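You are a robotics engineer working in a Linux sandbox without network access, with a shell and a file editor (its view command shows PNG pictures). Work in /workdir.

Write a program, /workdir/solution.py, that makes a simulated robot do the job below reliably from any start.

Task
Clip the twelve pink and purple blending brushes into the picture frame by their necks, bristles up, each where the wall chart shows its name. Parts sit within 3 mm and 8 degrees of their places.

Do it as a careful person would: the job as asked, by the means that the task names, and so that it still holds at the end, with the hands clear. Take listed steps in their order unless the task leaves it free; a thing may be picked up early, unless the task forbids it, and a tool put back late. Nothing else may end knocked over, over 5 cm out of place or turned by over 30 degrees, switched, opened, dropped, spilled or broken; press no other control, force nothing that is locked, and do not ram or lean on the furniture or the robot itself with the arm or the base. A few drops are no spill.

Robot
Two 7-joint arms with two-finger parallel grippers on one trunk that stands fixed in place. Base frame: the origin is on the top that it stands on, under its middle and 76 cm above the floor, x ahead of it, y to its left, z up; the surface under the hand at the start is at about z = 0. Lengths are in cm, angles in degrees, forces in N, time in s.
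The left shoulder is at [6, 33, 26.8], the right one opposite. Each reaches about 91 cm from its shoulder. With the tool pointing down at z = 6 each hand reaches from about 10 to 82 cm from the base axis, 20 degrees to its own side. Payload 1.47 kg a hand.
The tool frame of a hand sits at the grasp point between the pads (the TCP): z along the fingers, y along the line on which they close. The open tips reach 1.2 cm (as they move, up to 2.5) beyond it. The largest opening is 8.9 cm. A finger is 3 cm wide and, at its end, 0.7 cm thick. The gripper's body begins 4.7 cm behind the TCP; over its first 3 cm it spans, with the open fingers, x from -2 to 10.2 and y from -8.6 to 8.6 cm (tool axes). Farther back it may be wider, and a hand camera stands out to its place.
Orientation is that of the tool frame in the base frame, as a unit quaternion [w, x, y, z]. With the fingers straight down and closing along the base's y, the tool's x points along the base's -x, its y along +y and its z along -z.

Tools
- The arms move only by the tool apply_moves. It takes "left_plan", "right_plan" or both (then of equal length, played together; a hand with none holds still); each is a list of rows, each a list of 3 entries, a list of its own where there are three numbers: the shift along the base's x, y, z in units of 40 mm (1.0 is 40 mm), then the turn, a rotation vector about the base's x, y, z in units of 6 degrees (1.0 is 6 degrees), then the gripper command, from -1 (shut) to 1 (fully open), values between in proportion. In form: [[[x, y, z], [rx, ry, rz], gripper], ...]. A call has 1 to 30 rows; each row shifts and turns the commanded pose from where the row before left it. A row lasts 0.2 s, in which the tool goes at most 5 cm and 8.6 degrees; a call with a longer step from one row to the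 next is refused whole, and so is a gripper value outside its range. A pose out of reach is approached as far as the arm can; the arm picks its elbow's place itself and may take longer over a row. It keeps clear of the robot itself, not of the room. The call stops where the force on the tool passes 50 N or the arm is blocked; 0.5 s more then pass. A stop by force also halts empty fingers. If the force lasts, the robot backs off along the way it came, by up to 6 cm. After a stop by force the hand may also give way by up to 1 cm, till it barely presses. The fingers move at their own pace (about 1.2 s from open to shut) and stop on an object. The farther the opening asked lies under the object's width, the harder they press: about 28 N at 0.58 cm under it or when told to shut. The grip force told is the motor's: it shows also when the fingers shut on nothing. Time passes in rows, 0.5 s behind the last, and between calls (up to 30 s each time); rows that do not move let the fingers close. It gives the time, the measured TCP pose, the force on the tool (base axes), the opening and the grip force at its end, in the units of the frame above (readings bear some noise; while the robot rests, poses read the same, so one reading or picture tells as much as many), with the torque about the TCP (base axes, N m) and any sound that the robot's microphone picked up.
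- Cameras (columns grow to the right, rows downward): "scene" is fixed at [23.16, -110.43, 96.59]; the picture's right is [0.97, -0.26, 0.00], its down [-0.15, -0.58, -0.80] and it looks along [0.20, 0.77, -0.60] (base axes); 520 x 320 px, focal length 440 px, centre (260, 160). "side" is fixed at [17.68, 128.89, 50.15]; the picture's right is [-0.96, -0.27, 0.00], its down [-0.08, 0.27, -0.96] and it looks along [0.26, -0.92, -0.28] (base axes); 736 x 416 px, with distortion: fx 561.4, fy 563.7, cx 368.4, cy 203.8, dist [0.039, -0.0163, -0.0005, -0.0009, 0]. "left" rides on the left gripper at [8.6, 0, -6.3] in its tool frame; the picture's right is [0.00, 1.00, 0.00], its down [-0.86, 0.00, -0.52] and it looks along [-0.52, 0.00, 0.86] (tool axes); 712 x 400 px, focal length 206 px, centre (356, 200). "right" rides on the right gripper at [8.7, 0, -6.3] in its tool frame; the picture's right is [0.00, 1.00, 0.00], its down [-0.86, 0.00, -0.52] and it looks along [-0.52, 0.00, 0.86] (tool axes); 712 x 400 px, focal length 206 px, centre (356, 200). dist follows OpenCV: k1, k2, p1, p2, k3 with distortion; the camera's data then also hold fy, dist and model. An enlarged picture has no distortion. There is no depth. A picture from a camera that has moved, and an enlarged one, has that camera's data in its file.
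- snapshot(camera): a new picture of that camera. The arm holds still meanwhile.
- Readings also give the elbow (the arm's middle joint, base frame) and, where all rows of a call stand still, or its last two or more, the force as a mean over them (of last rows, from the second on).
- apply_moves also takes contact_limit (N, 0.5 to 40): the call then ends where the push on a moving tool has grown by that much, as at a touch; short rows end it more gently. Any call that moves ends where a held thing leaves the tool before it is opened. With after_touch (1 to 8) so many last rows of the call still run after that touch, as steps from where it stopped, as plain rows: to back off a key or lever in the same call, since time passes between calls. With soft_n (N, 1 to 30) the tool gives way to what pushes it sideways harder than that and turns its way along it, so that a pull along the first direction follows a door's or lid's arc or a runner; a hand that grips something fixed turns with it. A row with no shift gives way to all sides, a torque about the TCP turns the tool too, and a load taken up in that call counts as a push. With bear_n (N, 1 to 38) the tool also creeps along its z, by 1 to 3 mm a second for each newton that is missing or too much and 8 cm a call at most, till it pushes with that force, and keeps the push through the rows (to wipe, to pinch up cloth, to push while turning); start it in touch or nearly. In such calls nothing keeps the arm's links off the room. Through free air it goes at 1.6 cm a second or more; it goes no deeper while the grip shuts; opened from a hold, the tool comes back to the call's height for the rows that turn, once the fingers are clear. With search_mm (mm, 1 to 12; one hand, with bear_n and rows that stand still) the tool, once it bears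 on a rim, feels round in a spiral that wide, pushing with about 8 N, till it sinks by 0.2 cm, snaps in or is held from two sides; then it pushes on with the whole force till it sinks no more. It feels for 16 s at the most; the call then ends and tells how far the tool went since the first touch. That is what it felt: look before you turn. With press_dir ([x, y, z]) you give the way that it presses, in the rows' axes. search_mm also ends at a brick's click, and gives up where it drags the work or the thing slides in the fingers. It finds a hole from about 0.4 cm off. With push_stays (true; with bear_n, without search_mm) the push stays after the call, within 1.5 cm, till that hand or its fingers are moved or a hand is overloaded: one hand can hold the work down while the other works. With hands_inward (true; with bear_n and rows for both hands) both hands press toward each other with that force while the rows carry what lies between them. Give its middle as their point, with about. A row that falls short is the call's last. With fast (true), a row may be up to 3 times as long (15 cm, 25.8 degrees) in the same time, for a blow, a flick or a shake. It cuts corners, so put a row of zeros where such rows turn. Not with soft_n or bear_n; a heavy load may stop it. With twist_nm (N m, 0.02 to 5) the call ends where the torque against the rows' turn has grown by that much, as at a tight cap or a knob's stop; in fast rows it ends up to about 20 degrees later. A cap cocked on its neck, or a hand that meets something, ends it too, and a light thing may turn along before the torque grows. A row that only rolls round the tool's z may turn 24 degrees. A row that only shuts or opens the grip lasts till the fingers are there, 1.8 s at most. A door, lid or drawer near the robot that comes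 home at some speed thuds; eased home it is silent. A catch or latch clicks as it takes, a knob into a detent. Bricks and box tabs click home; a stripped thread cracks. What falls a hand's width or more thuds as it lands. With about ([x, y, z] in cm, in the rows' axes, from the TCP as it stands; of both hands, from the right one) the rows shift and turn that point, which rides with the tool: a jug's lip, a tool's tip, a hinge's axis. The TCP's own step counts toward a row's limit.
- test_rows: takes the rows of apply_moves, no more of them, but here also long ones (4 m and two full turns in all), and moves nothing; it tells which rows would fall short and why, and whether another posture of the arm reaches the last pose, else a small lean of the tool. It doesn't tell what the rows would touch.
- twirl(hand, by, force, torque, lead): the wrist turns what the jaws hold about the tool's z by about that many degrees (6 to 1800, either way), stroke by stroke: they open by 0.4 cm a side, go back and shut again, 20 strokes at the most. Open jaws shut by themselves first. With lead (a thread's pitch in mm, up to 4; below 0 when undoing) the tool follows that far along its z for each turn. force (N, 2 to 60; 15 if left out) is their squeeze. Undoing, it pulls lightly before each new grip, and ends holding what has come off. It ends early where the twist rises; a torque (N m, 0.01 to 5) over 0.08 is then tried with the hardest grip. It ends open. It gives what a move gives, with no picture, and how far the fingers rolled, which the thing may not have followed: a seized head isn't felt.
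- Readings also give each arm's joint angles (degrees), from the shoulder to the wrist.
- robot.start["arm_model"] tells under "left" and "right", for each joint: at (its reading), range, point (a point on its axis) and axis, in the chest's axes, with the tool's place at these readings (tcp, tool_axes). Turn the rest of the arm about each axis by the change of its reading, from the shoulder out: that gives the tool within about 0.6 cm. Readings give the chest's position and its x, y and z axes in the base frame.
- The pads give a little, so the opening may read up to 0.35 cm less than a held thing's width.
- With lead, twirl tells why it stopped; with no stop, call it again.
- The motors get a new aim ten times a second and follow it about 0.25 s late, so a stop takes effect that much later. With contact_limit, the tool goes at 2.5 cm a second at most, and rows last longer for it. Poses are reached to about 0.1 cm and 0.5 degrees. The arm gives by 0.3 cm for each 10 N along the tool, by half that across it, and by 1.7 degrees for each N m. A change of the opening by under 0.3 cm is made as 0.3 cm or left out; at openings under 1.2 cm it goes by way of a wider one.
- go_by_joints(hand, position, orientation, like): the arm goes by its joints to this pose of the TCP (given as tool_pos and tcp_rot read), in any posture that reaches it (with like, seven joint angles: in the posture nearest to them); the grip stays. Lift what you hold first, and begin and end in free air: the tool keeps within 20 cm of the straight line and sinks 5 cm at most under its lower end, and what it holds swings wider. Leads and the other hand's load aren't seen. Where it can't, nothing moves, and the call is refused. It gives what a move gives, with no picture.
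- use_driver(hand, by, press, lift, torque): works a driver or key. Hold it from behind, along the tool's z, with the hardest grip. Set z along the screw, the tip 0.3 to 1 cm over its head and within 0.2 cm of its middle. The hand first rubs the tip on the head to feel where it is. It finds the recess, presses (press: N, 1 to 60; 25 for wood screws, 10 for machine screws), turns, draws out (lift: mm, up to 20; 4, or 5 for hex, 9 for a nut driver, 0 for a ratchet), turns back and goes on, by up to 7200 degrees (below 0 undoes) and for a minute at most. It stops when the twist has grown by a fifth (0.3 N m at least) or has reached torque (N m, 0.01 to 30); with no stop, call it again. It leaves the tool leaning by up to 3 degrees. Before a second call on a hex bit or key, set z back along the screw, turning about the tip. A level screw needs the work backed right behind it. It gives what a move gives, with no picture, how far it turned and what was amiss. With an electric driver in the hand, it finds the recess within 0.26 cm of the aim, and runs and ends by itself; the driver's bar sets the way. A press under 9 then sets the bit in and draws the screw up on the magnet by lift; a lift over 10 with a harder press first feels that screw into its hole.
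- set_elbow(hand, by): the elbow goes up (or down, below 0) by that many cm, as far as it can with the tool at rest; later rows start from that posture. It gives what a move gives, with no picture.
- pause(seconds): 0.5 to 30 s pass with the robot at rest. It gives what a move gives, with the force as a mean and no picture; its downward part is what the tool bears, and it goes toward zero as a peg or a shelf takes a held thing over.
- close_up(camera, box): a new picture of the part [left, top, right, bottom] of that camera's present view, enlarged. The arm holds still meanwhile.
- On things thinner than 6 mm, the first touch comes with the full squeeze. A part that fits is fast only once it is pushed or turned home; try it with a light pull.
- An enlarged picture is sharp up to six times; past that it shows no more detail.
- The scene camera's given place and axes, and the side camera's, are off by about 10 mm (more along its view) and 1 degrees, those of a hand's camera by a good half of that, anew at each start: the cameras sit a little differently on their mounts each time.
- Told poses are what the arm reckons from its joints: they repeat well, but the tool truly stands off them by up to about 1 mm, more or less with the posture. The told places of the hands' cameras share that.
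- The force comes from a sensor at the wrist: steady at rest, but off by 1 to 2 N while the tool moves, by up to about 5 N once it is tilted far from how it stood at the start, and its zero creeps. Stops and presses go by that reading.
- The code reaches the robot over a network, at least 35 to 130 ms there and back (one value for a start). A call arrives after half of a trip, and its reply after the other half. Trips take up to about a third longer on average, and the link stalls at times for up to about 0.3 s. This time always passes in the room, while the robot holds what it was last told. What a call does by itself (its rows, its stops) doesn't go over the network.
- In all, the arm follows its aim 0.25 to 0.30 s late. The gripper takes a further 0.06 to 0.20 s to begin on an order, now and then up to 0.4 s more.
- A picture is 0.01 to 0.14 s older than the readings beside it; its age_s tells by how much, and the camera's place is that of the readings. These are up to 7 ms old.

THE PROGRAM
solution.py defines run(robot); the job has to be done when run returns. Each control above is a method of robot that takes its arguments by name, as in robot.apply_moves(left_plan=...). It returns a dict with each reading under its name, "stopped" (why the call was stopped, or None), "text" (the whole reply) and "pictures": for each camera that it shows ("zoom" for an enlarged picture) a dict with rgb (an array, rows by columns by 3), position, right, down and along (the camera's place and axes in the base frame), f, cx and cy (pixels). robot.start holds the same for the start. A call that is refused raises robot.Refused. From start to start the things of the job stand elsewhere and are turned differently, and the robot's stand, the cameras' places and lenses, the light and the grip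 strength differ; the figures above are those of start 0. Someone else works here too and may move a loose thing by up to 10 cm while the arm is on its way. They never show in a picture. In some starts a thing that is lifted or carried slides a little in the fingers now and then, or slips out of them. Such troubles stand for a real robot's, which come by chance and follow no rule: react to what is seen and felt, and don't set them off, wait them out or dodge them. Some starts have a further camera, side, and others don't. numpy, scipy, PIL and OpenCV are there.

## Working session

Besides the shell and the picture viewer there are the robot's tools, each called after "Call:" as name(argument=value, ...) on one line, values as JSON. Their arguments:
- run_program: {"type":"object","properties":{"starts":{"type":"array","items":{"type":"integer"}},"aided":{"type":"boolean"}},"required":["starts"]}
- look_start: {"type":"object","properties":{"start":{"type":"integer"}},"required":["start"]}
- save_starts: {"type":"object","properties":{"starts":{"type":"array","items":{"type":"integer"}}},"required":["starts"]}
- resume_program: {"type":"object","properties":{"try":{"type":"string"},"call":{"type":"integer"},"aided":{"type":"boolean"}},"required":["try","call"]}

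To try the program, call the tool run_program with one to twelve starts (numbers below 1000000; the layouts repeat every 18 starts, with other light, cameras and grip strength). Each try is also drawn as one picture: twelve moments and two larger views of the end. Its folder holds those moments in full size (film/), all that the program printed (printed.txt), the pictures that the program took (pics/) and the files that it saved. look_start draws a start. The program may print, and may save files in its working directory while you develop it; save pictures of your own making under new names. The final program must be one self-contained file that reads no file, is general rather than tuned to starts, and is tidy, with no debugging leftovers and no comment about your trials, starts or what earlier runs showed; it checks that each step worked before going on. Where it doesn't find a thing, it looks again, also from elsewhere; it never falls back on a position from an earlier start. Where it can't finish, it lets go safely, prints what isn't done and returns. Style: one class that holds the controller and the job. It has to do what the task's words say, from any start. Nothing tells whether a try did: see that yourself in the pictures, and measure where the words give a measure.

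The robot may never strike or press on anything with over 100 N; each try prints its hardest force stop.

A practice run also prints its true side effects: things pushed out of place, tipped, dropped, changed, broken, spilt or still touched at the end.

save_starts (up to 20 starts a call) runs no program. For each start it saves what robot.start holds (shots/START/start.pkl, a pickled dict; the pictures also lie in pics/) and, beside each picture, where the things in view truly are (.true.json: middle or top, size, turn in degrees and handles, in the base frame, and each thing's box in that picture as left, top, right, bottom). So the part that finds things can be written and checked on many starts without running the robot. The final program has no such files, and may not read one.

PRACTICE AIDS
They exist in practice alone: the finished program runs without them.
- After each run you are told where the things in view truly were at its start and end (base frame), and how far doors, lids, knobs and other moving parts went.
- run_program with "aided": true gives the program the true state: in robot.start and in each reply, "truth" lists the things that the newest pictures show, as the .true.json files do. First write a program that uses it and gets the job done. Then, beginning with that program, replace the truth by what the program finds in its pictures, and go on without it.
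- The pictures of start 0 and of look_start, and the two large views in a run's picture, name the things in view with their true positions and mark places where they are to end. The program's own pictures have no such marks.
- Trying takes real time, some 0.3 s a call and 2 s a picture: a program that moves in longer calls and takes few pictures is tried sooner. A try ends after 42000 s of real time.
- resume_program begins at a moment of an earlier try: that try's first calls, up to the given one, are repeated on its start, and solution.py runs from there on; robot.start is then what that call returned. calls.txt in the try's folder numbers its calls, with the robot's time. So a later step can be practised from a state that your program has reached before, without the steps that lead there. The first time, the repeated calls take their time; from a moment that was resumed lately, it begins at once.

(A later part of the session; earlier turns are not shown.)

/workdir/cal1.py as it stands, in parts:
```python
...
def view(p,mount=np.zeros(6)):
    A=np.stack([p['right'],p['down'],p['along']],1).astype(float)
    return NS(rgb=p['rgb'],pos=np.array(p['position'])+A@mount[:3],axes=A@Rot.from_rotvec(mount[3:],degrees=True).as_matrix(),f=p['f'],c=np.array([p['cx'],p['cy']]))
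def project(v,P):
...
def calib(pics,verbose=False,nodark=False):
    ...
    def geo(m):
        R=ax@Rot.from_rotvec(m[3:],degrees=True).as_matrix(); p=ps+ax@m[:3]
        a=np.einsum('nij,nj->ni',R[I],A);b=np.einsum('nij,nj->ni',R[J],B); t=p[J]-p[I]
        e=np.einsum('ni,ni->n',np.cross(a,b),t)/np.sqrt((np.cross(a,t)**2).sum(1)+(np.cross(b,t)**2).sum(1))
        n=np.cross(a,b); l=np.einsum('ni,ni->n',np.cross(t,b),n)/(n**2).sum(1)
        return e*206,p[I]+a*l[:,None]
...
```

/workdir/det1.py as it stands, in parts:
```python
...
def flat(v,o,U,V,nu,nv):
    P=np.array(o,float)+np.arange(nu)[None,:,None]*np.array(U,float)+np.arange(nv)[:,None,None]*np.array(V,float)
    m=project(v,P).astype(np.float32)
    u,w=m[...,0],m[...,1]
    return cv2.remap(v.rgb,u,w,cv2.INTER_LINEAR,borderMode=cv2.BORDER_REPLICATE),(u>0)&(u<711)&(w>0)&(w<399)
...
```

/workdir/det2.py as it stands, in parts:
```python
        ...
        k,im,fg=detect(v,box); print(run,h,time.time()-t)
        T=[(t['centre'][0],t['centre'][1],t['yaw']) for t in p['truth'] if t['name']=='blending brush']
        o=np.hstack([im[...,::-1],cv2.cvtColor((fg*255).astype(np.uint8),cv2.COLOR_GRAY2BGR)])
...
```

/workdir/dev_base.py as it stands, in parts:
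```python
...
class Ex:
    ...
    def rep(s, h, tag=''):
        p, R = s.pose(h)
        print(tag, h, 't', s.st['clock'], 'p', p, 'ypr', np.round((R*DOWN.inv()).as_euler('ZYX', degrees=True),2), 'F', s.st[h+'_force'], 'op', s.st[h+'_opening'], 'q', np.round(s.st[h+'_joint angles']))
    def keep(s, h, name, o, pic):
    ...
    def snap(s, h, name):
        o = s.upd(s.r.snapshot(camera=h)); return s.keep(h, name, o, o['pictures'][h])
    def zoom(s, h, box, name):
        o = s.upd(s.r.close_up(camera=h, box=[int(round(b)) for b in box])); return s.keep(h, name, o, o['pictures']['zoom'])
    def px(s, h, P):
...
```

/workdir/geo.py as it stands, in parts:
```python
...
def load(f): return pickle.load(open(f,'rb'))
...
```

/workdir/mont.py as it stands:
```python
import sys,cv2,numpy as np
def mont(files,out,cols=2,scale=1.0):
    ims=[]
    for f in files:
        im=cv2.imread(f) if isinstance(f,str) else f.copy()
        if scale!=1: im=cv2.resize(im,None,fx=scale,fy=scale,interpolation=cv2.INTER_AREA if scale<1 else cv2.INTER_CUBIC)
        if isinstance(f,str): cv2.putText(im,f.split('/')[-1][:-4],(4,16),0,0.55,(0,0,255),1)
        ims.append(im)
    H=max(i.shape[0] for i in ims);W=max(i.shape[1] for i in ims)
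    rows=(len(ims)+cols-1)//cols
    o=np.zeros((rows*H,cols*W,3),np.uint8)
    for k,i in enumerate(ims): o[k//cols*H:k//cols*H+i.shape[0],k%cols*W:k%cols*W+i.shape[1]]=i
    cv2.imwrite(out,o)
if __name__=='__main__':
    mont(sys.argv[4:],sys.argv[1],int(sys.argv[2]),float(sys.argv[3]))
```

View /workdir/tmp/m.png

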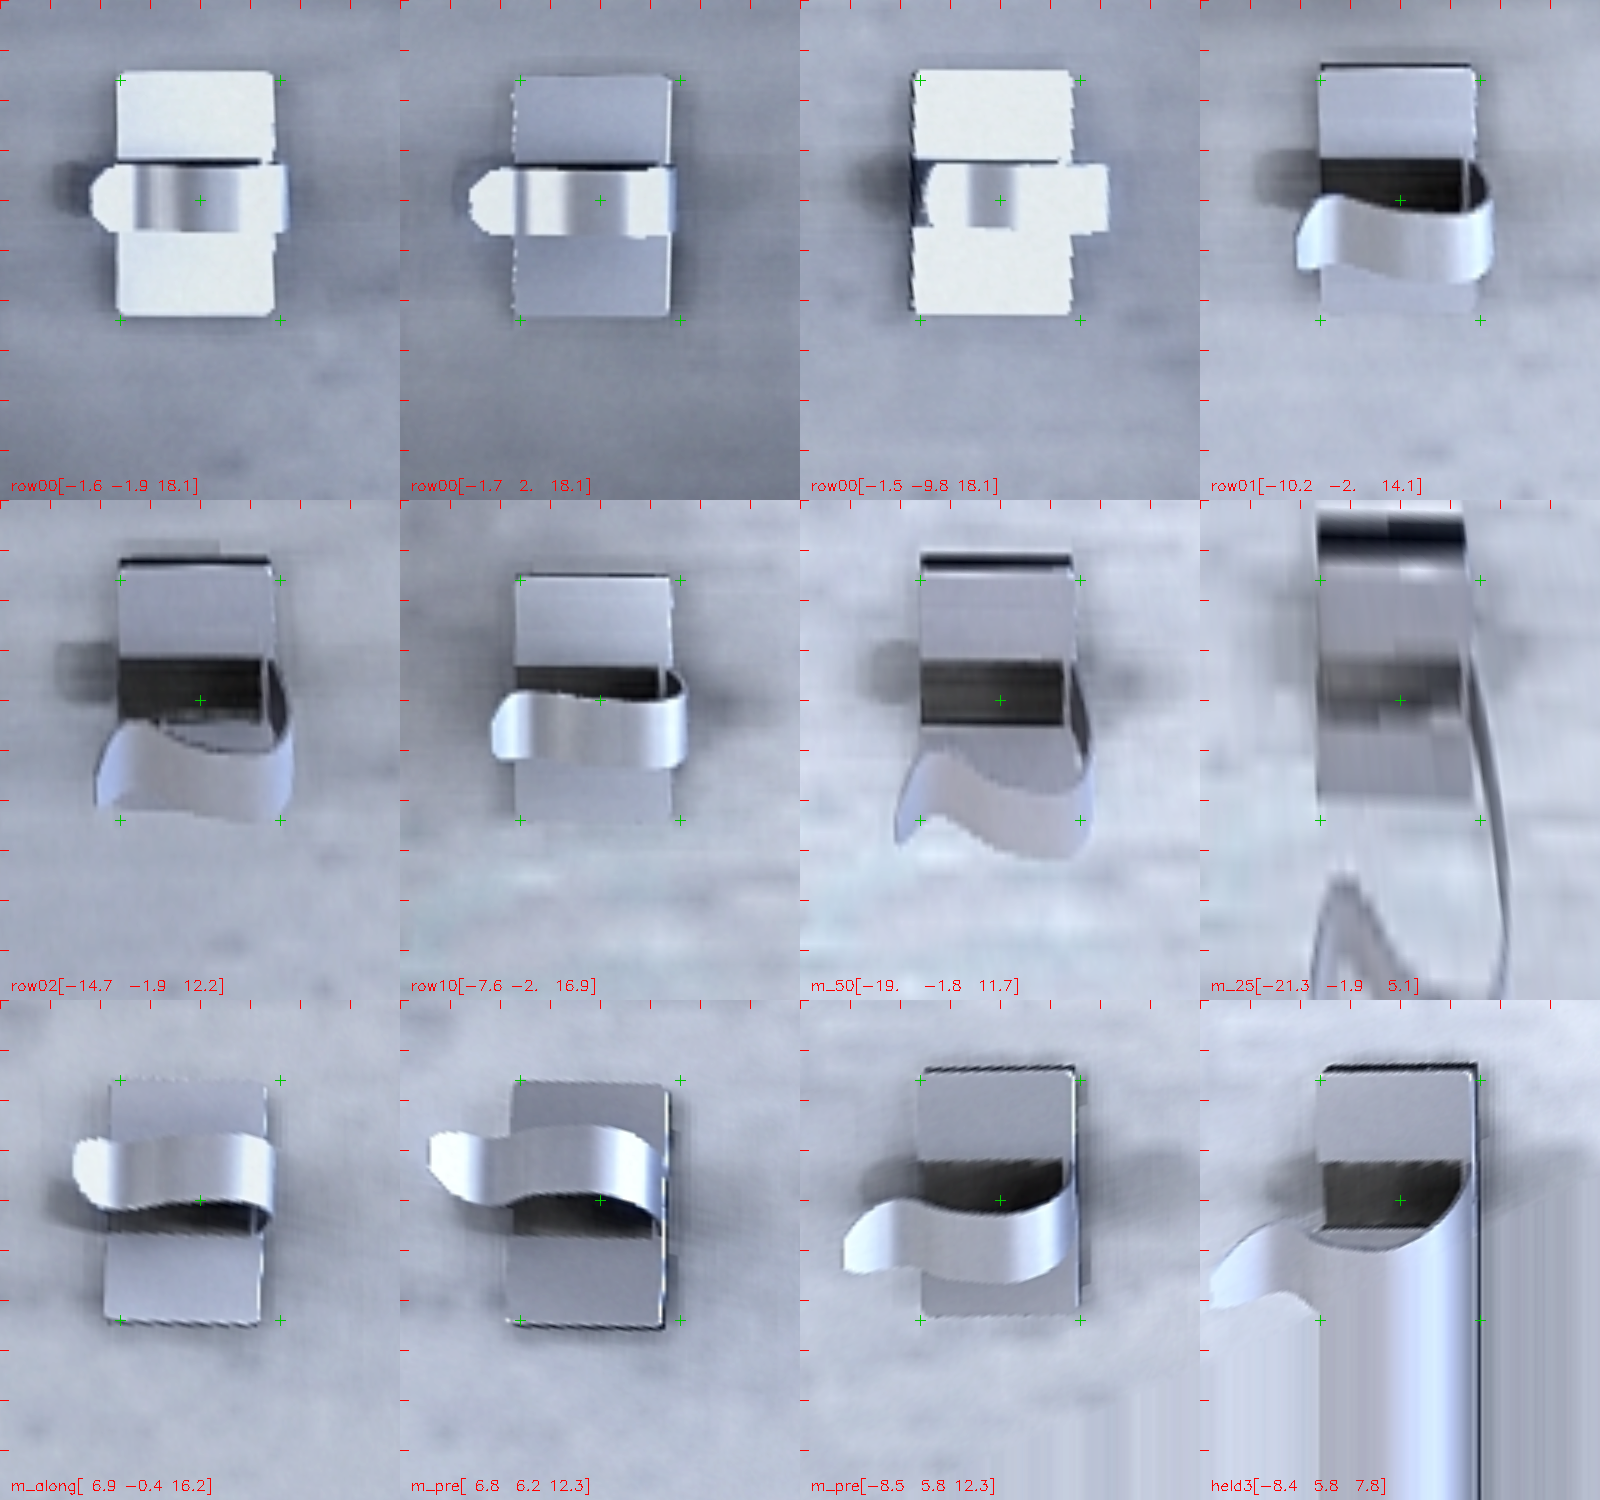

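```bash
mkdir -p /workdir/src; cd /workdir/src; cat > 1_head.py <<'E'
"""Clips twelve labelled blending brushes into a picture frame, in the order of the wall chart.

Lengths are in cm and angles in degrees. A pose is [x, y, z, yaw, pitch, roll]. A brush's own x runs
from its middle toward its head, its z up from what it lies on. A tool with no pitch or roll points
straight down, with its camera behind it.
"""
from itertools import product
from types import SimpleNamespace

import cv2
import numpy as np
from scipy.interpolate import PchipInterpolator
from scipy.optimize import least_squares, linear_sum_assignment
from scipy.spatial.transform import Rotation

SIDE = {'left': 1, 'right': -1}
OTHER = {'left': 'right', 'right': 'left'}
DOWN = np.diag([-1.0, 1.0, -1.0])
WIDE_OPEN = 8.88
FINGER_TIP = 2.5          # how far nearly shut fingers reach past the TCP
FINGER_THICKNESS = 0.8

# Sections of handle and neck: place along the brush, half width, half thickness, height of the middle.
HANDLE = np.array([
    [-7.46, 0.00, 0.00, 0.68], [-7.38, 0.29, 0.13, 0.67], [-7.15, 0.47, 0.24, 0.65], [-6.5, 0.70, 0.38, 0.61],
    [-5.5, 0.87, 0.53, 0.59], [-4.25, 0.95, 0.59, 0.58], [-3.0, 0.92, 0.58, 0.58], [-2.0, 0.79, 0.50, 0.58],
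    [-1.0, 0.61, 0.40, 0.58], [0.0, 0.44, 0.31, 0.58], [1.2, 0.33, 0.25, 0.58], [2.4, 0.28, 0.24, 0.58],
    [3.6, 0.30, 0.25, 0.57]])
# Sections of the head: height, half length, half width.
HEAD = np.array([
    [0.00, 0.00, 0.00], [0.05, 0.85, 0.55], [0.26, 1.48, 0.92], [0.56, 1.73, 1.13], [0.77, 1.84, 1.17],
    [1.00, 1.79, 1.15], [1.23, 1.68, 1.12], [1.84, 1.72, 1.16], [2.20, 1.42, 0.96], [2.44, 0.00, 0.00]])
HEAD_MIDDLE = 5.62
BRUSH_AXIS = 0.58         # height of a lying brush's middle line
NECK = 3.0                # the place along the brush that sits in the clip
GRIP = -3.5               # the place along the brush where it is held for clipping

FRAME_INSIDE = (30.5, 25.4)
BACKING = 0.9             # height of the frame's backing
RIM = 2.0                 # height of the frame's rim
PLATE = 1.07              # height of a clip's plate
MOUTH = -1.5              # where the neck comes down, across from the middle of a clip's plate
SEAT = 0.22               # where the neck sits in the clip


def wrap(angle):
    return (angle + 180) % 360 - 180


def turn(angles):
    return Rotation.from_euler('ZYX', angles, degrees=True).as_matrix()


def pose_of(position, matrix):
    return np.r_[position, Rotation.from_matrix(matrix).as_euler('ZYX', degrees=True)]


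def to_base(pose, points):
    return np.asarray(points, float) @ turn(pose[3:]).T + pose[:3]


def to_local(pose, points):
    return (np.asarray(points, float) - pose[:3]) @ turn(pose[3:])


def compose(pose, relative):
    """The pose that `relative`, given in the axes of `pose`, has in the base frame."""
    return pose_of(to_base(pose, relative[:3]), turn(pose[3:]) @ turn(relative[3:]))


def invert(pose):
    return pose_of(to_local(pose, [0, 0, 0]), turn(pose[3:]).T)


def raised(pose, height):
    return np.r_[pose[:2], height, pose[3:]]


def grid(xs, ys, z):
    """Points of a level plane, with rows along x and columns along y."""
    return np.stack(np.broadcast_arrays(np.asarray(xs, float)[:, None], np.asarray(ys, float)[None], z), -1)


def corners(xs, ys, zs):
    return np.array(list(product(xs, ys, zs)), float)


def unit(vectors):
    return vectors / np.maximum(np.linalg.norm(vectors, axis=-1, keepdims=True), 1e-9)


def half_width(along):
    head = 1.17 * np.sqrt(np.maximum(1 - ((along - HEAD_MIDDLE) / 1.85) ** 2, 0))
    return np.maximum(np.interp(along, HANDLE[:, 0], HANDLE[:, 1], 0, 0), head)


def brush_surface():
    """Points, normals and edges of a mesh of the brush in its own axes."""
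    around = np.linspace(0, 2 * np.pi, 32, endpoint=False)
    cos, sin = np.cos(around), np.sin(around)
    a = PchipInterpolator(np.arange(len(HANDLE)), HANDLE)(np.linspace(0.1, len(HANDLE) - 1, 60)).T[..., None]
    b = PchipInterpolator(np.arange(len(HEAD)), HEAD)(np.linspace(0.1, len(HEAD) - 1.1, 19)).T[..., None]
    parts = [np.stack(np.broadcast_arrays(a[0], a[1] * cos, a[3] + a[2] * sin), -1),
             np.stack(np.broadcast_arrays(HEAD_MIDDLE + b[1] * cos, b[2] * sin, b[0]), -1)]
    points = np.vstack(parts)
    normals = np.vstack([np.cross(np.roll(p, -1, 1) - np.roll(p, 1, 1), np.gradient(p, axis=0)) for p in parts])
    index = np.arange(points.size // 3).reshape(-1, len(around))
    rings = np.delete(index[:-1], len(parts[0]) - 1, 0).ravel()
    edges = np.r_[np.c_[index.ravel(), np.roll(index, -1, 1).ravel()], np.c_[rings, rings + len(around)]]
    return points.reshape(-1, 3), unit(normals).reshape(-1, 3), edges


SURFACE, NORMALS, EDGES = brush_surface()


E
cat > 3_vision.py <<'E'
    # ---------------------------------------------------------------- pictures

    def view_of(self, hand, picture):
        """A picture with its camera's data, corrected for how the camera sits on its mount."""
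        axes = np.stack([picture['right'], picture['down'], picture['along']], 1)
        mount = self.mount[hand]
        return SimpleNamespace(
            picture=picture, rgb=np.ascontiguousarray(picture['rgb']), f=picture['f'],
            centre=np.array([picture['cx'], picture['cy']]), position=picture['position'] + axes @ mount[:3],
            axes=axes @ Rotation.from_rotvec(mount[3:], degrees=True).as_matrix(),
            tool=self.pose(hand), opening=self.now[hand + '_opening'], edges=None)

    def snapshot(self, hand):
        return self.view_of(hand, self.call('snapshot', camera=hand)['pictures'][hand])

    def close_up(self, hand, points):
        """An enlarged picture that takes in these points."""
        tool = self.pose(hand)
        axes = turn(tool[3:]) @ DOWN @ CAMERA_AXES
        position = to_base(tool, DOWN @ CAMERA_PLACE) + axes @ self.mount[hand][:3]
        pixels = self.project(SimpleNamespace(position=position, axes=axes, f=206, centre=PICTURE / 2), points)
        low = np.clip(pixels.min(0) - 3, 0, PICTURE - 40)
        high = np.clip(pixels.max(0) + 3, low + 40, PICTURE)
        box = [int(value) for value in np.r_[low, high]]
        return self.view_of(hand, self.call('close_up', camera=hand, box=box)['pictures']['zoom'])

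    @staticmethod
    def project(view, points):
        local = (points - view.position) @ view.axes
        return view.centre + view.f * local[..., :2] / np.maximum(local[..., 2:], 0.01)

    @staticmethod
    def pick(image, pixels):
        pixels = pixels.astype(np.float32)
        return cv2.remap(image, pixels[..., 0], pixels[..., 1], cv2.INTER_LINEAR, borderMode=cv2.BORDER_REPLICATE)

    def sample(self, view, points):
        """The colours that a view shows at a two-dimensional array of points."""
        return self.pick(view.rgb.astype(np.float32), self.project(view, points))

    def visible(self, view, points, margin=0.0):
        """Which points lie within the picture and not behind the gripper."""
        pixels = self.project(view, points)
        inside = ((pixels > 2) & (pixels < np.array(view.rgb.shape[1::-1]) - 3)).all(-1)
        eye = to_local(view.tool, view.position)
        ray = to_local(view.tool, points) - eye
        ahead = np.maximum(ray[..., 0], 1e-3)
        near = (-1.5 - eye[0]) / ahead
        height, across = eye[2] + near * ray[..., 2], np.abs(eye[1] + near * ray[..., 1])
        tip = np.interp(view.opening, [2.5, 5, WIDE_OPEN], [FINGER_TIP, 2.25, 1.2]) + margin
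        far = np.minimum(np.minimum((1.5 - eye[0]) / ahead, (eye[2] + tip) / np.maximum(-ray[..., 2], 1e-3)), 1)
        between = np.abs(eye[1] + far * ray[..., 1]) < view.opening / 2 - margin
        beside = across > view.opening / 2 + 1.3 + 1.2 * (height + tip) + margin
        return inside & ((near > 1) | (height < -tip) | ((between | beside) & (height < 3.2)))

    @staticmethod
    def tints(image, blur):
        """Logarithms of the colours, with hue weighed above brightness so that shadows count for little."""
        logs = np.log(cv2.GaussianBlur(image.astype(np.float32), (0, 0), blur) + 12)
        grey = logs.mean(-1, keepdims=True)
        return 0.58 * grey + 1.6 * (logs - grey)

    def edge_field(self, image, blur, faint):
        """Thin edges as complex numbers of up to unit size, whose angle is twice that of their normal."""
        tints = self.tints(image, blur)
        field = (((cv2.Sobel(tints, -1, 1, 0) + 1j * cv2.Sobel(tints, -1, 0, 1)) / 8) ** 2).sum(-1)
        size, angle = np.abs(field).astype(np.float32), np.angle(field) / 2
        pixels = np.dstack(np.indices(size.shape)[::-1])
        step = np.dstack([np.cos(angle), np.sin(angle)])
        crest = (size >= self.pick(size, pixels + step)) & (size >= self.pick(size, pixels - step))
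        field = crest * field / (size + faint ** 2)
        return np.dstack([field.real, field.imag]).astype(np.float32)

    # ---------------------------------------------------------------- camera mounts

    def features(self, view):
        """Keypoints of the table in a view: their places, their rays in the camera's axes, their descriptors."""
        height, scale = view.position[2] - 1, 9
        span = np.arange(-1.5 * height, 1.5 * height, 1 / scale)
        points = grid(view.position[0] + span, view.position[1] + span, 1.0)
        mask = self.visible(view, points, 0.5) & (np.linalg.norm(points - view.position, axis=-1) < 1.9 * height)
        grey = self.sample(view, points).mean(-1).astype(np.uint8)
        sift = cv2.SIFT_create(1200, contrastThreshold=0.02, enable_precise_upscale=True)
        keys, descriptors = sift.detectAndCompute(grey, mask.astype(np.uint8))
        if len(keys) < 2:
            return None
        places = points[0, 0] + np.array([[key.pt[1], key.pt[0], 0] for key in keys]) / scale
        return places, unit((places - view.position) @ view.axes), descriptors

    def solve_mount(self, views):
        """The shift and turn of the camera that make the rays of matching keypoints meet; None if too few do."""
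        features = [self.features(view) for view in views]
        pairs = []
        for i, j in product(range(len(views)), repeat=2):
            if j < i and features[i] and features[j] and np.linalg.norm(views[i].position - views[j].position) > 3:
                (places, rays, a), (others, other_rays, b) = features[i], features[j]
                unlike = (a ** 2).sum(1)[:, None] + (b ** 2).sum(1) - 2 * a @ b.T
                unlike[np.linalg.norm(places[:, None] - others, axis=-1) > 5] = 1e6
                best, (first, second) = unlike.argmin(1), np.sort(unlike, 1)[:, :2].T
                mutual = unlike.argmin(0)[best] == np.arange(len(best))
                pairs += [(i, j, rays[k], other_rays[best[k]])
                          for k in np.flatnonzero(mutual & (first < 0.56 * second) & (first < 260 ** 2))]
        if len(pairs) < 100:
            return None
        i, j, rays, other_rays = map(np.array, zip(*pairs))
        axes, positions = np.array([view.axes for view in views]), np.array([view.position for view in views])

        def misses(mount):
            turned = axes @ Rotation.from_rotvec(mount[3:], degrees=True).as_matrix()
            places = positions + axes @ mount[:3]
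            a, b = np.einsum('nij,nj->ni', turned[i], rays), np.einsum('nij,nj->ni', turned[j], other_rays)
            base = places[j] - places[i]
            spread = np.sqrt((np.cross(a, base) ** 2 + np.cross(b, base) ** 2).sum(1))
            return np.r_[206 * (np.cross(a, b) * base).sum(1) / spread, 0.5 * mount]

        mount = np.zeros(6)
        for pixels in (3, 1, 0.4):
            mount = least_squares(misses, mount, loss='cauchy', f_scale=pixels).x
        return mount if (np.abs(misses(mount)) < 1).sum() > max(100, len(pairs) / 2) else None

    # ---------------------------------------------------------------- finding brushes

    def outline(self, view, pose):
        """Points and normals, in the brush's axes, of the outline that a brush at this pose shows."""
        eye = to_local(pose, view.position)
        facing = ((SURFACE - eye) * NORMALS).sum(1)
        a, b = EDGES[facing[EDGES[:, 0]] * facing[EDGES[:, 1]] < 0].T
        share = (facing[a] / (facing[a] - facing[b]))[:, None]
        points = SURFACE[a] + share * (SURFACE[b] - SURFACE[a])
        normals = NORMALS[a] + share * (NORMALS[b] - NORMALS[a])
        line = points[:, None] + unit(eye - points)[:, None] * np.arange(-2.4, 2.5, 0.4)[:, None]
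        inside = (np.hypot((line[..., 0] - HEAD_MIDDLE) / 1.62, line[..., 1] / 1.04) < 1) & (
            np.abs(line[..., 2] - 1.3) < 0.75)
        keep = np.flatnonzero(~inside.any(1) & self.visible(view, to_base(pose, points), 0.04))
        keep = keep[np.unique(np.round(points[keep] / 0.16), axis=0, return_index=True)[1]]
        return points[keep], normals[keep]

    def edge_support(self, view, poses, points, normals, coarse):
        """For each of these poses, how well each outline point lies on an edge that runs its way."""
        if view.edges is None:
            scale = view.f / np.linalg.norm(poses[0, :3] - view.position)
            field = self.edge_field(view.rgb, max(0.9, 0.04 * scale), 0.3 / max(scale, 10))
            view.edges = [cv2.GaussianBlur(field, (0, 0), blur) * blur * 2.5
                          for blur in (max(0.9, 0.05 * scale), max(1.1, 0.11 * scale))]
        turns = turn(poses[:, 3:]).transpose(0, 2, 1)
        found = self.pick(view.edges[coarse], self.project(view, points @ turns + poses[:, None, :3]))
        x, y = np.moveaxis(unit((normals @ turns @ view.axes)[..., :2]), -1, 0)
        return np.clip(found[..., 0] * (x * x - y * y) + found[..., 1] * 2 * x * y, -0.3, 1)

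    def scan(self, views, pose, changes):
        """Of these changes to a brush's pose, given in its own axes, the one that the views support best."""
        poses = np.c_[to_base(pose, changes[:, :3]),
                      Rotation.from_matrix(turn(pose[3:]) @ turn(changes[:, 3:])).as_euler('ZYX', degrees=True)]
        score = np.zeros(len(poses))
        for view in views:
            points, normals = self.outline(view, pose)
            if len(points):
                score += self.edge_support(view, poses, points, normals, True) @ (1 + 1.5 * np.abs(normals[:, 0]))
        return poses[score.argmax()]

    def fit(self, views, pose, freedom):
        """Draws a brush's outline onto the edges in the views. Gives the pose and the share of it on edges.

        freedom tells how far the pose may plausibly move along and about each of the brush's own axes.
        """
        tints = [self.tints(view.rgb, max(0.8, 0.025 * view.f / np.linalg.norm(pose[:3] - view.position)))
                 for view in views]
        moved, steps = np.zeros(6), np.linspace(-1, 1, 21)
        for reach in (0.3, 0.22, 0.16, 0.12, 0.12):
            rows, offsets, weights = [], [], []
            for view, image in zip(views, tints):
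                points, normals = self.outline(view, pose)
                if len(points) < 20:
                    return pose, 0.0
                line = to_base(pose, points[:, None] + normals[:, None] * (reach * steps)[:, None])
                slope = np.gradient(self.pick(image, self.project(view, line)), axis=1) * 10 / reach
                pinker_inside = slope[..., 1] > np.minimum(slope[..., 0], slope[..., 2])
                strength = np.linalg.norm(slope, axis=-1) * np.where(pinker_inside | (points[:, :1] > 3.7), 1, 0.4)
                crest = (strength > np.roll(strength, 1, 1)) & (strength >= np.roll(strength, -1, 1))
                merit = crest * strength / (strength + 1) * np.exp(-1.5 * steps ** 2) * (np.abs(steps) < 1)
                rows.append(np.c_[normals, np.radians(np.cross(points, normals)[:, ::-1])])
                offsets.append(reach * steps[merit.argmax(1)])
                weights.append(np.minimum(merit.max(1), 0.4) * np.where(points[:, 0] > 3.7, 0.5, 1))
            rows, offsets, weights = np.vstack(rows), np.concatenate(offsets), np.concatenate(weights)
            change, stiffness = np.zeros(6), (0.1 / np.maximum(freedom, 1e-4)) ** 2
            for _ in range(4):
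                weighted = rows.T * weights / (1 + ((offsets - rows @ change) / (0.35 * reach)) ** 2)
                change = np.linalg.solve(weighted @ rows + np.diag(stiffness), weighted @ offsets - stiffness * moved)
            pose, moved = compose(pose, change), moved + change
        support = [self.edge_support(view, pose[None], *self.outline(view, pose), False) for view in views]
        return pose, float(np.hstack(support).mean())

    def fit_lying(self, view, pose):
        """Refines the pose of a brush that lies flat."""
        changes = np.array(list(product(np.arange(-0.9, 1, 0.15), np.arange(-0.36, 0.4, 0.12), [0],
                                        np.arange(-3.0, 3.1, 1.0), [0], [0])))
        return self.fit([view], self.scan([view], pose, changes), np.array([1, 1, 0, 10, 0, 0]))

    def colours(self, view, pose):
        """The colours of a brush's neck and bristles as logarithms against what lies around it."""
        neck = self.sample(view, to_base(pose, grid(np.linspace(-0.5, 2, 12), [-0.12, 0, 0.12], 0.8)))
        bristles = self.sample(view, to_base(pose, grid(np.linspace(4.8, 6.4, 7), [-0.4, 0, 0.4], 2.25)))
        around = self.sample(view, to_base(pose, grid(np.arange(-12, 12.5), np.arange(-8, 8.5), 0.0))).reshape(-1, 3)
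        low, high = np.percentile(around.sum(1), [55, 90])
        white = np.median(around[(around.sum(1) >= low) & (around.sum(1) <= high)], 0)
        return np.log(np.array([np.median(part, (0, 1)) for part in (neck, bristles)]) / white + 0.05)

    def brushes_in(self, view, middle, radius):
        """The pink and purple brushes that a view shows lying within a square about `middle`."""
        scale = 5
        span = np.arange(-radius - 8, radius + 8, 0.5 / scale)
        points = grid(middle[0] + span, middle[1] + span, 1.0)
        field = self.edge_field(self.sample(view, points), 1.0, 0.03) * self.visible(view, points, 0.2)[..., None]
        field = cv2.GaussianBlur(field, (0, 0), 1.1)[::2, ::2] * 2.76
        along = np.r_[np.arange(-7.4, -6.9, 0.1), np.arange(-6.8, 3.5, 0.2)]
        slope = np.gradient(half_width(along), along)
        edge = np.r_[half_width(along) + 1j * along, -half_width(along) + 1j * along]
        normals = np.r_[1 - 1j * slope, -1 - 1j * slope]
        weights = np.where(edge.imag > -0.5, 1.5, 1.0)
        best, heading = np.zeros(field.shape[:2], np.float32), np.zeros(field.shape[:2])
        for yaw in range(0, 360, 3):
            spin = np.exp(-1j * np.radians(yaw))
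            cells = np.round(edge * spin * scale) + 8 * scale * (1 + 1j)
            kernel = np.zeros((16 * scale + 1,) * 2, np.complex64)
            np.add.at(kernel, (cells.imag.astype(int), cells.real.astype(int)),
                      (normals * spin / np.abs(normals)) ** 2 * weights / weights.sum())
            score = sum(cv2.filter2D(field[..., k], -1, part, borderType=cv2.BORDER_CONSTANT)
                        for k, part in enumerate((kernel.real, kernel.imag)))
            heading[score > best] = yaw
            best = np.maximum(best, score)
        peaks = np.argwhere((best == cv2.dilate(best, np.ones((5, 5), np.uint8))) & (best > 0.33))
        found = []
        for i, j in sorted(peaks, key=lambda peak: -best[tuple(peak)])[:120]:
            place = points[2 * i, 2 * j]
            floor = self.floor_at(place)
            place = view.position + (place - view.position) * (
                (view.position[2] - floor - BRUSH_AXIS) / (view.position[2] - place[2]))
            pose = np.r_[place[:2], floor, heading[i, j], 0, 0]
            if np.abs(pose[:2] - middle[:2]).max() > radius or any(self.overlap(pose, b.pose) for b in found):
                continue
            if self.is_pink(self.colours(view, pose)):
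                pose, quality = self.fit_lying(view, pose)
                colours = self.colours(view, pose)
                if quality > 0.3 and self.is_pink(colours):
                    found.append(SimpleNamespace(pose=pose, quality=quality, colours=colours, reading=None))
        found.sort(key=lambda brush: -brush.quality)
        return [b for k, b in enumerate(found) if not any(self.overlap(b.pose, a.pose) for a in found[:k])]

    @staticmethod
    def is_pink(colours):
        red, green, blue = colours[0]
        return max(red, blue) - green > 0.05 and green < min(red, blue) + 0.12 and max(red, blue) > -1.0

    @staticmethod
    def overlap(pose, other):
        """Whether two poses would put brushes largely in the same room."""
        x, y, _ = to_local(other, to_base(pose, grid(np.linspace(-7, 7, 15), [0], BRUSH_AXIS)[:, 0])).T
        return (np.abs(y) < np.where(np.abs(x) < 7.45, half_width(x) + 0.45, 0)).mean() > 0.35

E
cat > ../tv.py <<'E'
import pickle,sys,time,numpy as np,cv2
sys.path.insert(0,'/workdir')
from mont import mont
np.set_printoptions(suppress=True,precision=2,linewidth=200)
src=open('/workdir/src/1_head.py').read()
if 'CAMERA_AXES' not in src: src+='''
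PICTURE=np.array([712,400]);CAMERA_PLACE=np.array([8.65,0,-6.3]);CAMERA_AXES=np.array([[0,1,0],[-.856,0,-.517],[-.517,0,.856]]).T
'''
import glob
src+='class J:\n'+''.join(open(f).read() for f in sorted(glob.glob('/workdir/src/[34]_*.py')))
exec(compile(src,'src','exec'))
class T(J):
    def __init__(s,run):
        s.P=pickle.load(open(f'/workdir/runs/{run}/pics.pkl','rb')); s.mount={h:np.zeros(6) for h in SIDE}; s.frame=None
    def pose(s,h):
        q=s.cur['quat']; return pose_of(s.cur['tcp'],Rotation.from_quat([q[1],q[2],q[3],q[0]]).as_matrix()@DOWN)
    def v(s,k):
        s.cur=p=s.P[k]; s.now={p['hand']+'_opening':p['opening']}; return s.view_of(p['hand'],p)
    def cal(s,h):
        s.mount[h]=s.solve_mount([s.v(k) for k in s.P if k.startswith('cal_'+h)]); return s.mount[h]
    def truth(s,k): return np.array([(*t['centre'],t['yaw']) for t in s.P[k]['truth'] if t['name']=='blending brush']).reshape(-1,4)
    def draw(s,v,poses,txt=''):
        im=np.ascontiguousarray(v.rgb[...,::-1])
        for p in poses:
            for a in s.project(v,to_base(p,s.outline(v,p)[0])): cv2.circle(im,tuple((a*16).astype(int)),10,(0,255,0),-1,shift=4)
        cv2.putText(im,txt,(4,18),0,0.6,(0,0,255),2); return im
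if not hasattr(T,'floor_at'): T.floor_at=lambda s,p:0.0
E
cd ..; cat > t1.py <<'E'
from tv import *
ims=[]
for run in ['012_start29','012_start18','012_start19']:
    s=T(run)
    for h,sd in SIDE.items():
        print(run,h,s.cal(h))
        for k,mid in((f'cal_{h}_0',(28,28*sd)),(f'sur_{h}_0',(28,28*sd))):
            v=s.v(k); t=time.time(); B=s.brushes_in(v,np.array(mid),20); Tr=s.truth(k); print(' ',k,round(time.time()-t,1))
            for b in B:
                d=b.pose[[0,1,3]]-Tr[:,[0,1,3]]; d[:,2]=wrap(d[:,2]); j=np.hypot(*d[:,:2].T).argmin()
                print('    %.2f'%b.quality,b.pose[[0,1,3]],d[j] if np.hypot(*d[j,:2])<2 else '--------',b.colours.ravel())
            im=s.draw(v,[b.pose for b in B],k)
            P=grid(np.arange(0,90,.3),np.arange(-80,80,.3),0.); u=s.project(v,P[~s.visible(v,P,0.2)]).astype(int); u=u[((u>=0)&(u<[712,400])).all(1)]; im[u[:,1],u[:,0]]=(0,0,255)
            ims.append(im)
mont(ims[:4],'tmp/m.png',2,1.2)
E
python3 t1.py
```

```text
012_start29 left [ 0.13 -0.57 -0.35 -0.16  0.38 -0.48]
  cal_left_0 1.2
    0.66 [ 17.75  30.6  -88.34] [-0.05 -0.2   0.66] [-0.04 -0.81 -0.52  0.07  0.04 -0.04]
    0.66 [32.43 30.46 -0.76] [ 0.03 -0.04  0.24] [ 0.1  -0.25 -0.28 -0.41 -1.21 -1.  ]
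    0.53 [ 31.44  22.59 -11.03] [-0.16 -0.01 -0.03] [ 0.19  0.11  0.11 -0.02 -0.07 -0.11]
    0.51 [31.8  34.1  -0.53] [-0.3  -0.1   0.47] [-0.2  -0.81 -0.74 -0.54 -1.58 -1.46]
    0.50 [32.71 26.85  8.18] [-0.09 -0.05  0.18] [ 0.14 -0.08 -0.12 -0.14 -0.32 -0.28]
    0.36 [  26.82   12.47 -172.32] -------- [-1.2  -1.1  -0.98 -1.45 -1.31 -1.11]
    0.32 [19.05 33.09 90.01] -------- [-0.36 -0.41 -0.39  0.07  0.08  0.09]
  sur_left_0 1.1
    0.73 [ 17.78  30.75 -88.7 ] [-0.02 -0.05  0.3 ] [ 0.   -0.93 -0.55  0.06  0.02 -0.06]
    0.65 [32.05 34.25 -0.82] [-0.05  0.05  0.18] [-0.04 -0.68 -0.61 -0.56 -1.59 -1.47]
    0.63 [ 31.47  22.56 -10.72] [-0.13 -0.04  0.28] [ 0.2   0.09  0.09 -0.01 -0.06 -0.1 ]
    0.57 [32.43 30.51 -0.4 ] [0.03 0.01 0.6 ] [ 0.12 -0.25 -0.29 -0.44 -1.24 -1.04]
    0.49 [32.55 26.84  8.01] [-0.25 -0.06  0.01] [ 0.23 -0.02 -0.08 -0.04 -0.19 -0.17]
012_start29 right [ 0.18 -0.06  0.17 -0.46  0.09  0.12]
  cal_right_0 1.4
    0.67 [ 27.84 -35.43   4.3 ] [-0.06 -0.13 -0.7 ] [-0.31 -0.49  0.02  0.13  0.16  0.14]
    0.64 [ 29.35 -42.7   20.04] [ 0.05 -0.    0.04] [-0.51 -0.95 -0.16 -0.28 -0.47 -0.04]
    0.60 [ 28.68 -26.08  -5.38] [-0.02 -0.08 -0.38] [ 0.13 -0.04  0.1  -0.01 -0.54 -0.75]
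    0.58 [ 27.6  -32.35   0.3 ] [ 0.   -0.05 -0.7 ] [ 0.07 -0.13  0.05 -1.38 -0.75 -0.21]
    0.57 [ 15.23 -35.74 -93.07] [ 0.13 -0.34  0.93] [-0.19 -1.28 -0.57  0.09  0.09  0.03]
    0.56 [ 27.37 -22.93  10.06] [-0.13 -0.03  1.06] [ 0.11 -0.01  0.1  -0.75 -1.18 -0.88]
    0.55 [ 27.75 -29.51  -1.45] [-0.05 -0.11 -0.45] [ 0.07 -0.11  0.05 -1.08 -0.86 -0.68]
    0.43 [  24.59  -37.34 -171.21] -------- [-0.52 -0.58 -0.16  0.08  0.09  0.07]
    0.34 [ 33.43 -13.82   7.66] -------- [-0.81 -0.71 -0.57  0.04  0.05  0.05]
  sur_right_0 1.6
    0.70 [ 29.36 -42.71  20.16] [ 0.06 -0.01  0.16] [-0.49 -1.04 -0.12 -0.23 -0.43 -0.  ]
    0.67 [ 27.91 -35.36   4.9 ] [ 0.01 -0.06 -0.1 ] [-0.25 -0.45  0.09  0.15  0.17  0.15]
    0.63 [ 27.75 -29.46  -1.45] [-0.05 -0.06 -0.45] [ 0.12 -0.06  0.11 -1.09 -0.86 -0.68]
    0.63 [ 15.23 -35.6  -93.61] [ 0.13 -0.2   0.39] [-0.09 -1.4  -0.51  0.08  0.06  0.01]
    0.62 [ 27.42 -22.92   9.28] [-0.08 -0.02  0.28] [ 0.11 -0.05  0.09 -0.75 -1.19 -0.91]
    0.57 [ 27.59 -32.37   0.37] [-0.01 -0.07 -0.63] [ 0.12 -0.09  0.1  -1.34 -0.73 -0.19]
    0.55 [ 28.73 -26.05  -5.79] [ 0.03 -0.05 -0.79] [ 0.13 -0.06  0.1   0.01 -0.53 -0.73]
    0.52 [ 35.63 -14.46   5.81] -------- [-1.05 -0.97 -0.84 -0.09 -0.09 -0.09]
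    0.37 [  24.72  -37.3  -170.82] -------- [-0.74 -0.94 -0.24  0.07  0.08  0.06]
012_start18 left [ 0.43 -0.11  0.36  0.14 -0.11  0.69]
  cal_left_0 1.4
    0.76 [ 20.67  33.15 -66.14] [-0.13  0.05 -0.14] [-0.1  -0.95 -0.61 -0.   -0.03 -0.11]
    0.69 [37.   39.29 -1.07] [-0.1   0.09 -0.07] [-0.08 -0.68 -0.58 -0.58 -1.66 -1.54]
    0.66 [37.43 35.52 -0.93] [0.03 0.02 0.07] [ 0.1  -0.24 -0.25 -0.39 -1.21 -1.03]
    0.62 [37.75 31.95  8.77] [-0.05  0.05  0.77] [ 0.16 -0.06 -0.1  -0.05 -0.2  -0.19]
    0.59 [ 36.64  27.62 -11.57] [ 0.04  0.02 -0.57] [ 0.19  0.09  0.08 -0.09 -0.14 -0.19]
    0.34 [41.57 22.21 -7.14] -------- [-0.96 -0.85 -0.69 -1.53 -1.39 -1.33]
  sur_left_0 1.2
    0.78 [37.5  35.54 -0.72] [0.1  0.04 0.28] [ 0.14 -0.22 -0.22 -0.03 -0.13 -0.12]
    0.77 [ 20.67  33.18 -66.29] [-0.13  0.08 -0.29] [-0.1  -1.03 -0.65 -0.04 -0.07 -0.16]
    0.75 [36.95 39.24 -2.06] [-0.15  0.04 -1.06] [-0.17 -0.94 -0.79 -0.04 -0.09 -0.08]
    0.74 [ 36.37  27.62 -10.79] [-0.23  0.02  0.21] [ 0.12  0.02  0.02 -0.28 -0.27 -0.27]
    0.44 [35.93 31.44 12.2 ] [-1.87 -0.46  4.2 ] [-0.15 -0.33 -0.38 -0.03 -0.04 -0.03]
012_start18 right [-0.43  0.32  0.39  0.01 -0.23 -0.32]
  cal_right_0 1.5
    0.71 [ 32.83 -30.4    4.97] [-0.07 -0.1  -0.03] [-0.23 -0.43  0.06  0.14  0.15  0.14]
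    0.70 [ 32.18 -32.98   3.86] [-0.02 -0.08 -0.14] [-0.68 -1.03 -0.2  -1.25 -1.16 -1.02]
    0.68 [ 33.69 -21.06  -5.01] [-0.01 -0.06 -0.01] [ 0.1  -0.04  0.08 -0.03 -0.6  -0.79]
    0.68 [ 19.63 -24.32 -76.74] [ 0.03 -0.22  0.26] [-0.09 -1.2  -0.48  0.07  0.06  0.01]
    0.67 [ 37.72 -38.57  14.54] [-0.08 -0.07  0.54] [-0.52 -1.   -0.18 -0.2  -0.41  0.03]
    0.66 [ 32.78 -24.46  -1.05] [-0.02 -0.06 -0.05] [ 0.09 -0.07  0.08 -1.05 -0.88 -0.71]
    0.58 [ 32.61 -27.36   0.69] [ 0.01 -0.06 -0.31] [ 0.11 -0.08  0.09 -1.35 -0.77 -0.22]
    0.58 [ 32.66 -17.9   10.98] [0.16 0.   1.98] [ 0.13  0.02  0.13 -0.7  -1.11 -0.77]
    0.42 [42.21 -8.72 10.19] -------- [-0.77 -0.68 -0.57 -0.98 -1.01 -1.02]
    0.34 [ 30.96  -9.36 174.45] -------- [-1.11 -1.03 -0.88 -1.36 -1.34 -1.27]
    0.32 [ 29.21 -25.27 166.84] -------- [-0.07 -0.24 -0.07  0.11  0.13  0.11]
    0.31 [ 27.82 -32.     1.77] -------- [-1.26 -1.36 -0.98 -0.3  -0.34 -0.25]
  sur_right_0 1.6
    0.73 [ 32.87 -30.37   4.79] [-0.03 -0.07 -0.21] [-0.22 -0.43  0.09  0.17  0.19  0.16]
    0.69 [ 19.6  -24.23 -76.99] [ 0.   -0.13  0.01] [-0.05 -1.33 -0.46  0.07  0.06  0.01]
    0.65 [ 33.65 -21.01  -4.74] [-0.05 -0.01  0.26] [ 0.19  0.12  0.17  0.04 -0.46 -0.7 ]
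    0.65 [ 37.41 -38.66  13.28] [-0.39 -0.16 -0.72] [-0.47 -1.02 -0.11 -0.35 -0.54 -0.2 ]
    0.64 [ 32.78 -24.43  -0.92] [-0.02 -0.03  0.08] [ 0.17  0.04  0.15 -1.   -0.77 -0.63]
    0.64 [ 32.45 -17.96   9.13] [-0.05 -0.06  0.13] [ 0.15  0.04  0.14 -0.74 -1.12 -0.88]
    0.57 [ 32.23 -32.95   4.07] [ 0.03 -0.05  0.07] [-0.65 -1.17 -0.16 -1.24 -1.14 -1.01]
    0.52 [ 32.54 -27.35   0.6 ] [-0.06 -0.05 -0.4 ] [ 0.16 -0.05  0.13 -1.32 -0.7  -0.17]
    0.42 [ 31.87  -9.27 175.11] -------- [-1.22 -1.11 -0.97 -1.52 -1.41 -1.35]
    0.32 [  29.45  -31.94 -174.35] -------- [-1.03 -1.05 -0.92  0.08  0.08  0.07]
012_start19 left [ 0.06  0.24 -0.17  0.03  0.35  0.46]
  cal_left_0 1.1
    0.73 [  21.79   43.56 -106.25] [-0.01 -0.04  0.75] [-0.05 -0.88 -0.58  0.01 -0.03 -0.11]
    0.62 [37.47 45.64 -0.4 ] [0.07 0.14 0.6 ] [ 0.16 -0.13 -0.14 -0.39 -1.2  -1.02]
    0.61 [37.83 42.03  8.87] [0.03 0.13 0.87] [ 0.2   0.02  0.   -1.31 -1.31 -1.3 ]
    0.59 [ 37.74  37.84 -10.3 ] [ 0.24  0.14 -0.3 ] [ 0.24  0.18  0.19 -0.02 -0.09 -0.13]
  sur_left_0 1.2
    0.78 [37.75 41.99  8.13] [-0.05  0.09  0.13] [ 0.1  -0.06 -0.11 -0.   -0.01 -0.01]
    0.76 [  21.84   43.71 -106.32] [0.04 0.11 0.68] [-0.   -0.91 -0.54  0.01 -0.02 -0.12]
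    0.73 [37.41 45.65 -1.17] [ 0.01  0.15 -0.17] [ 0.05 -0.22 -0.24 -0.06 -0.08 -0.08]
    0.32 [ 34.63  38.59 167.81] -------- [-0.48 -0.43 -0.31  0.09  0.11  0.11]
012_start19 right [-0.06  0.21 -0.01 -0.11 -0.18  0.39]
  cal_right_0 1.4
    0.69 [ 20.39 -15.39 -85.93] [ 0.09 -0.09  0.07] [-0.1  -1.15 -0.54  0.08  0.09  0.03]
    0.66 [ 32.21 -22.85   4.24] [0.01 0.05 0.24] [-0.53 -0.76 -0.14 -1.27 -1.2  -1.08]
    0.65 [ 32.99 -20.24   5.62] [0.09 0.06 0.62] [-0.14 -0.27  0.12  0.1   0.15  0.14]
    0.64 [ 31.51 -27.99   8.03] [0.01 0.01 0.03] [-0.48 -1.   -0.17 -0.22 -0.43 -0.02]
    0.63 [ 32.84 -14.35  -0.9 ] [0.04 0.05 0.1 ] [ 0.11  0.04  0.16 -1.13 -0.93 -0.78]
    0.62 [ 32.66 -17.27   0.68] [ 0.06  0.03 -0.32] [ 0.1   0.    0.15 -1.32 -0.77 -0.25]
    0.61 [ 33.7  -10.95  -5.12] [-0.    0.05 -0.12] [ 0.13  0.08  0.17 -0.04 -0.57 -0.82]
    0.30 [  29.03   -9.13 -178.24] -------- [ 0.03 -0.16  0.    0.09  0.11  0.09]
  sur_right_0 1.9
    0.71 [ 20.4  -15.27 -85.93] [0.1  0.03 0.07] [-0.02 -1.3  -0.49  0.05  0.08  0.02]
    0.68 [ 31.53 -27.96   7.92] [ 0.03  0.04 -0.08] [-0.43 -1.08 -0.12 -0.19 -0.42 -0.01]
    0.65 [ 33.73 -10.98  -5.29] [ 0.03  0.02 -0.29] [ 0.12  0.17  0.24  0.04 -0.52 -0.75]
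    0.65 [ 33.03 -20.29   4.82] [ 0.13  0.01 -0.18] [-0.17 -0.36  0.14  0.09  0.18  0.16]
    0.63 [ 32.81 -14.38  -1.28] [ 0.01  0.02 -0.28] [ 0.11  0.12  0.22 -1.02 -0.8  -0.67]
    0.62 [ 32.31 -22.87   3.97] [ 0.11  0.03 -0.03] [-0.64 -1.1  -0.19 -1.25 -1.16 -1.06]
    0.61 [ 32.89 -17.27   0.62] [ 0.29  0.03 -0.38] [ 0.1   0.04  0.16 -1.32 -0.77 -0.23]
    0.40 [ 38.14 -12.35   0.42] -------- [-0.58 -0.71 -0.75 -0.13 -0.53 -0.7 ]
```

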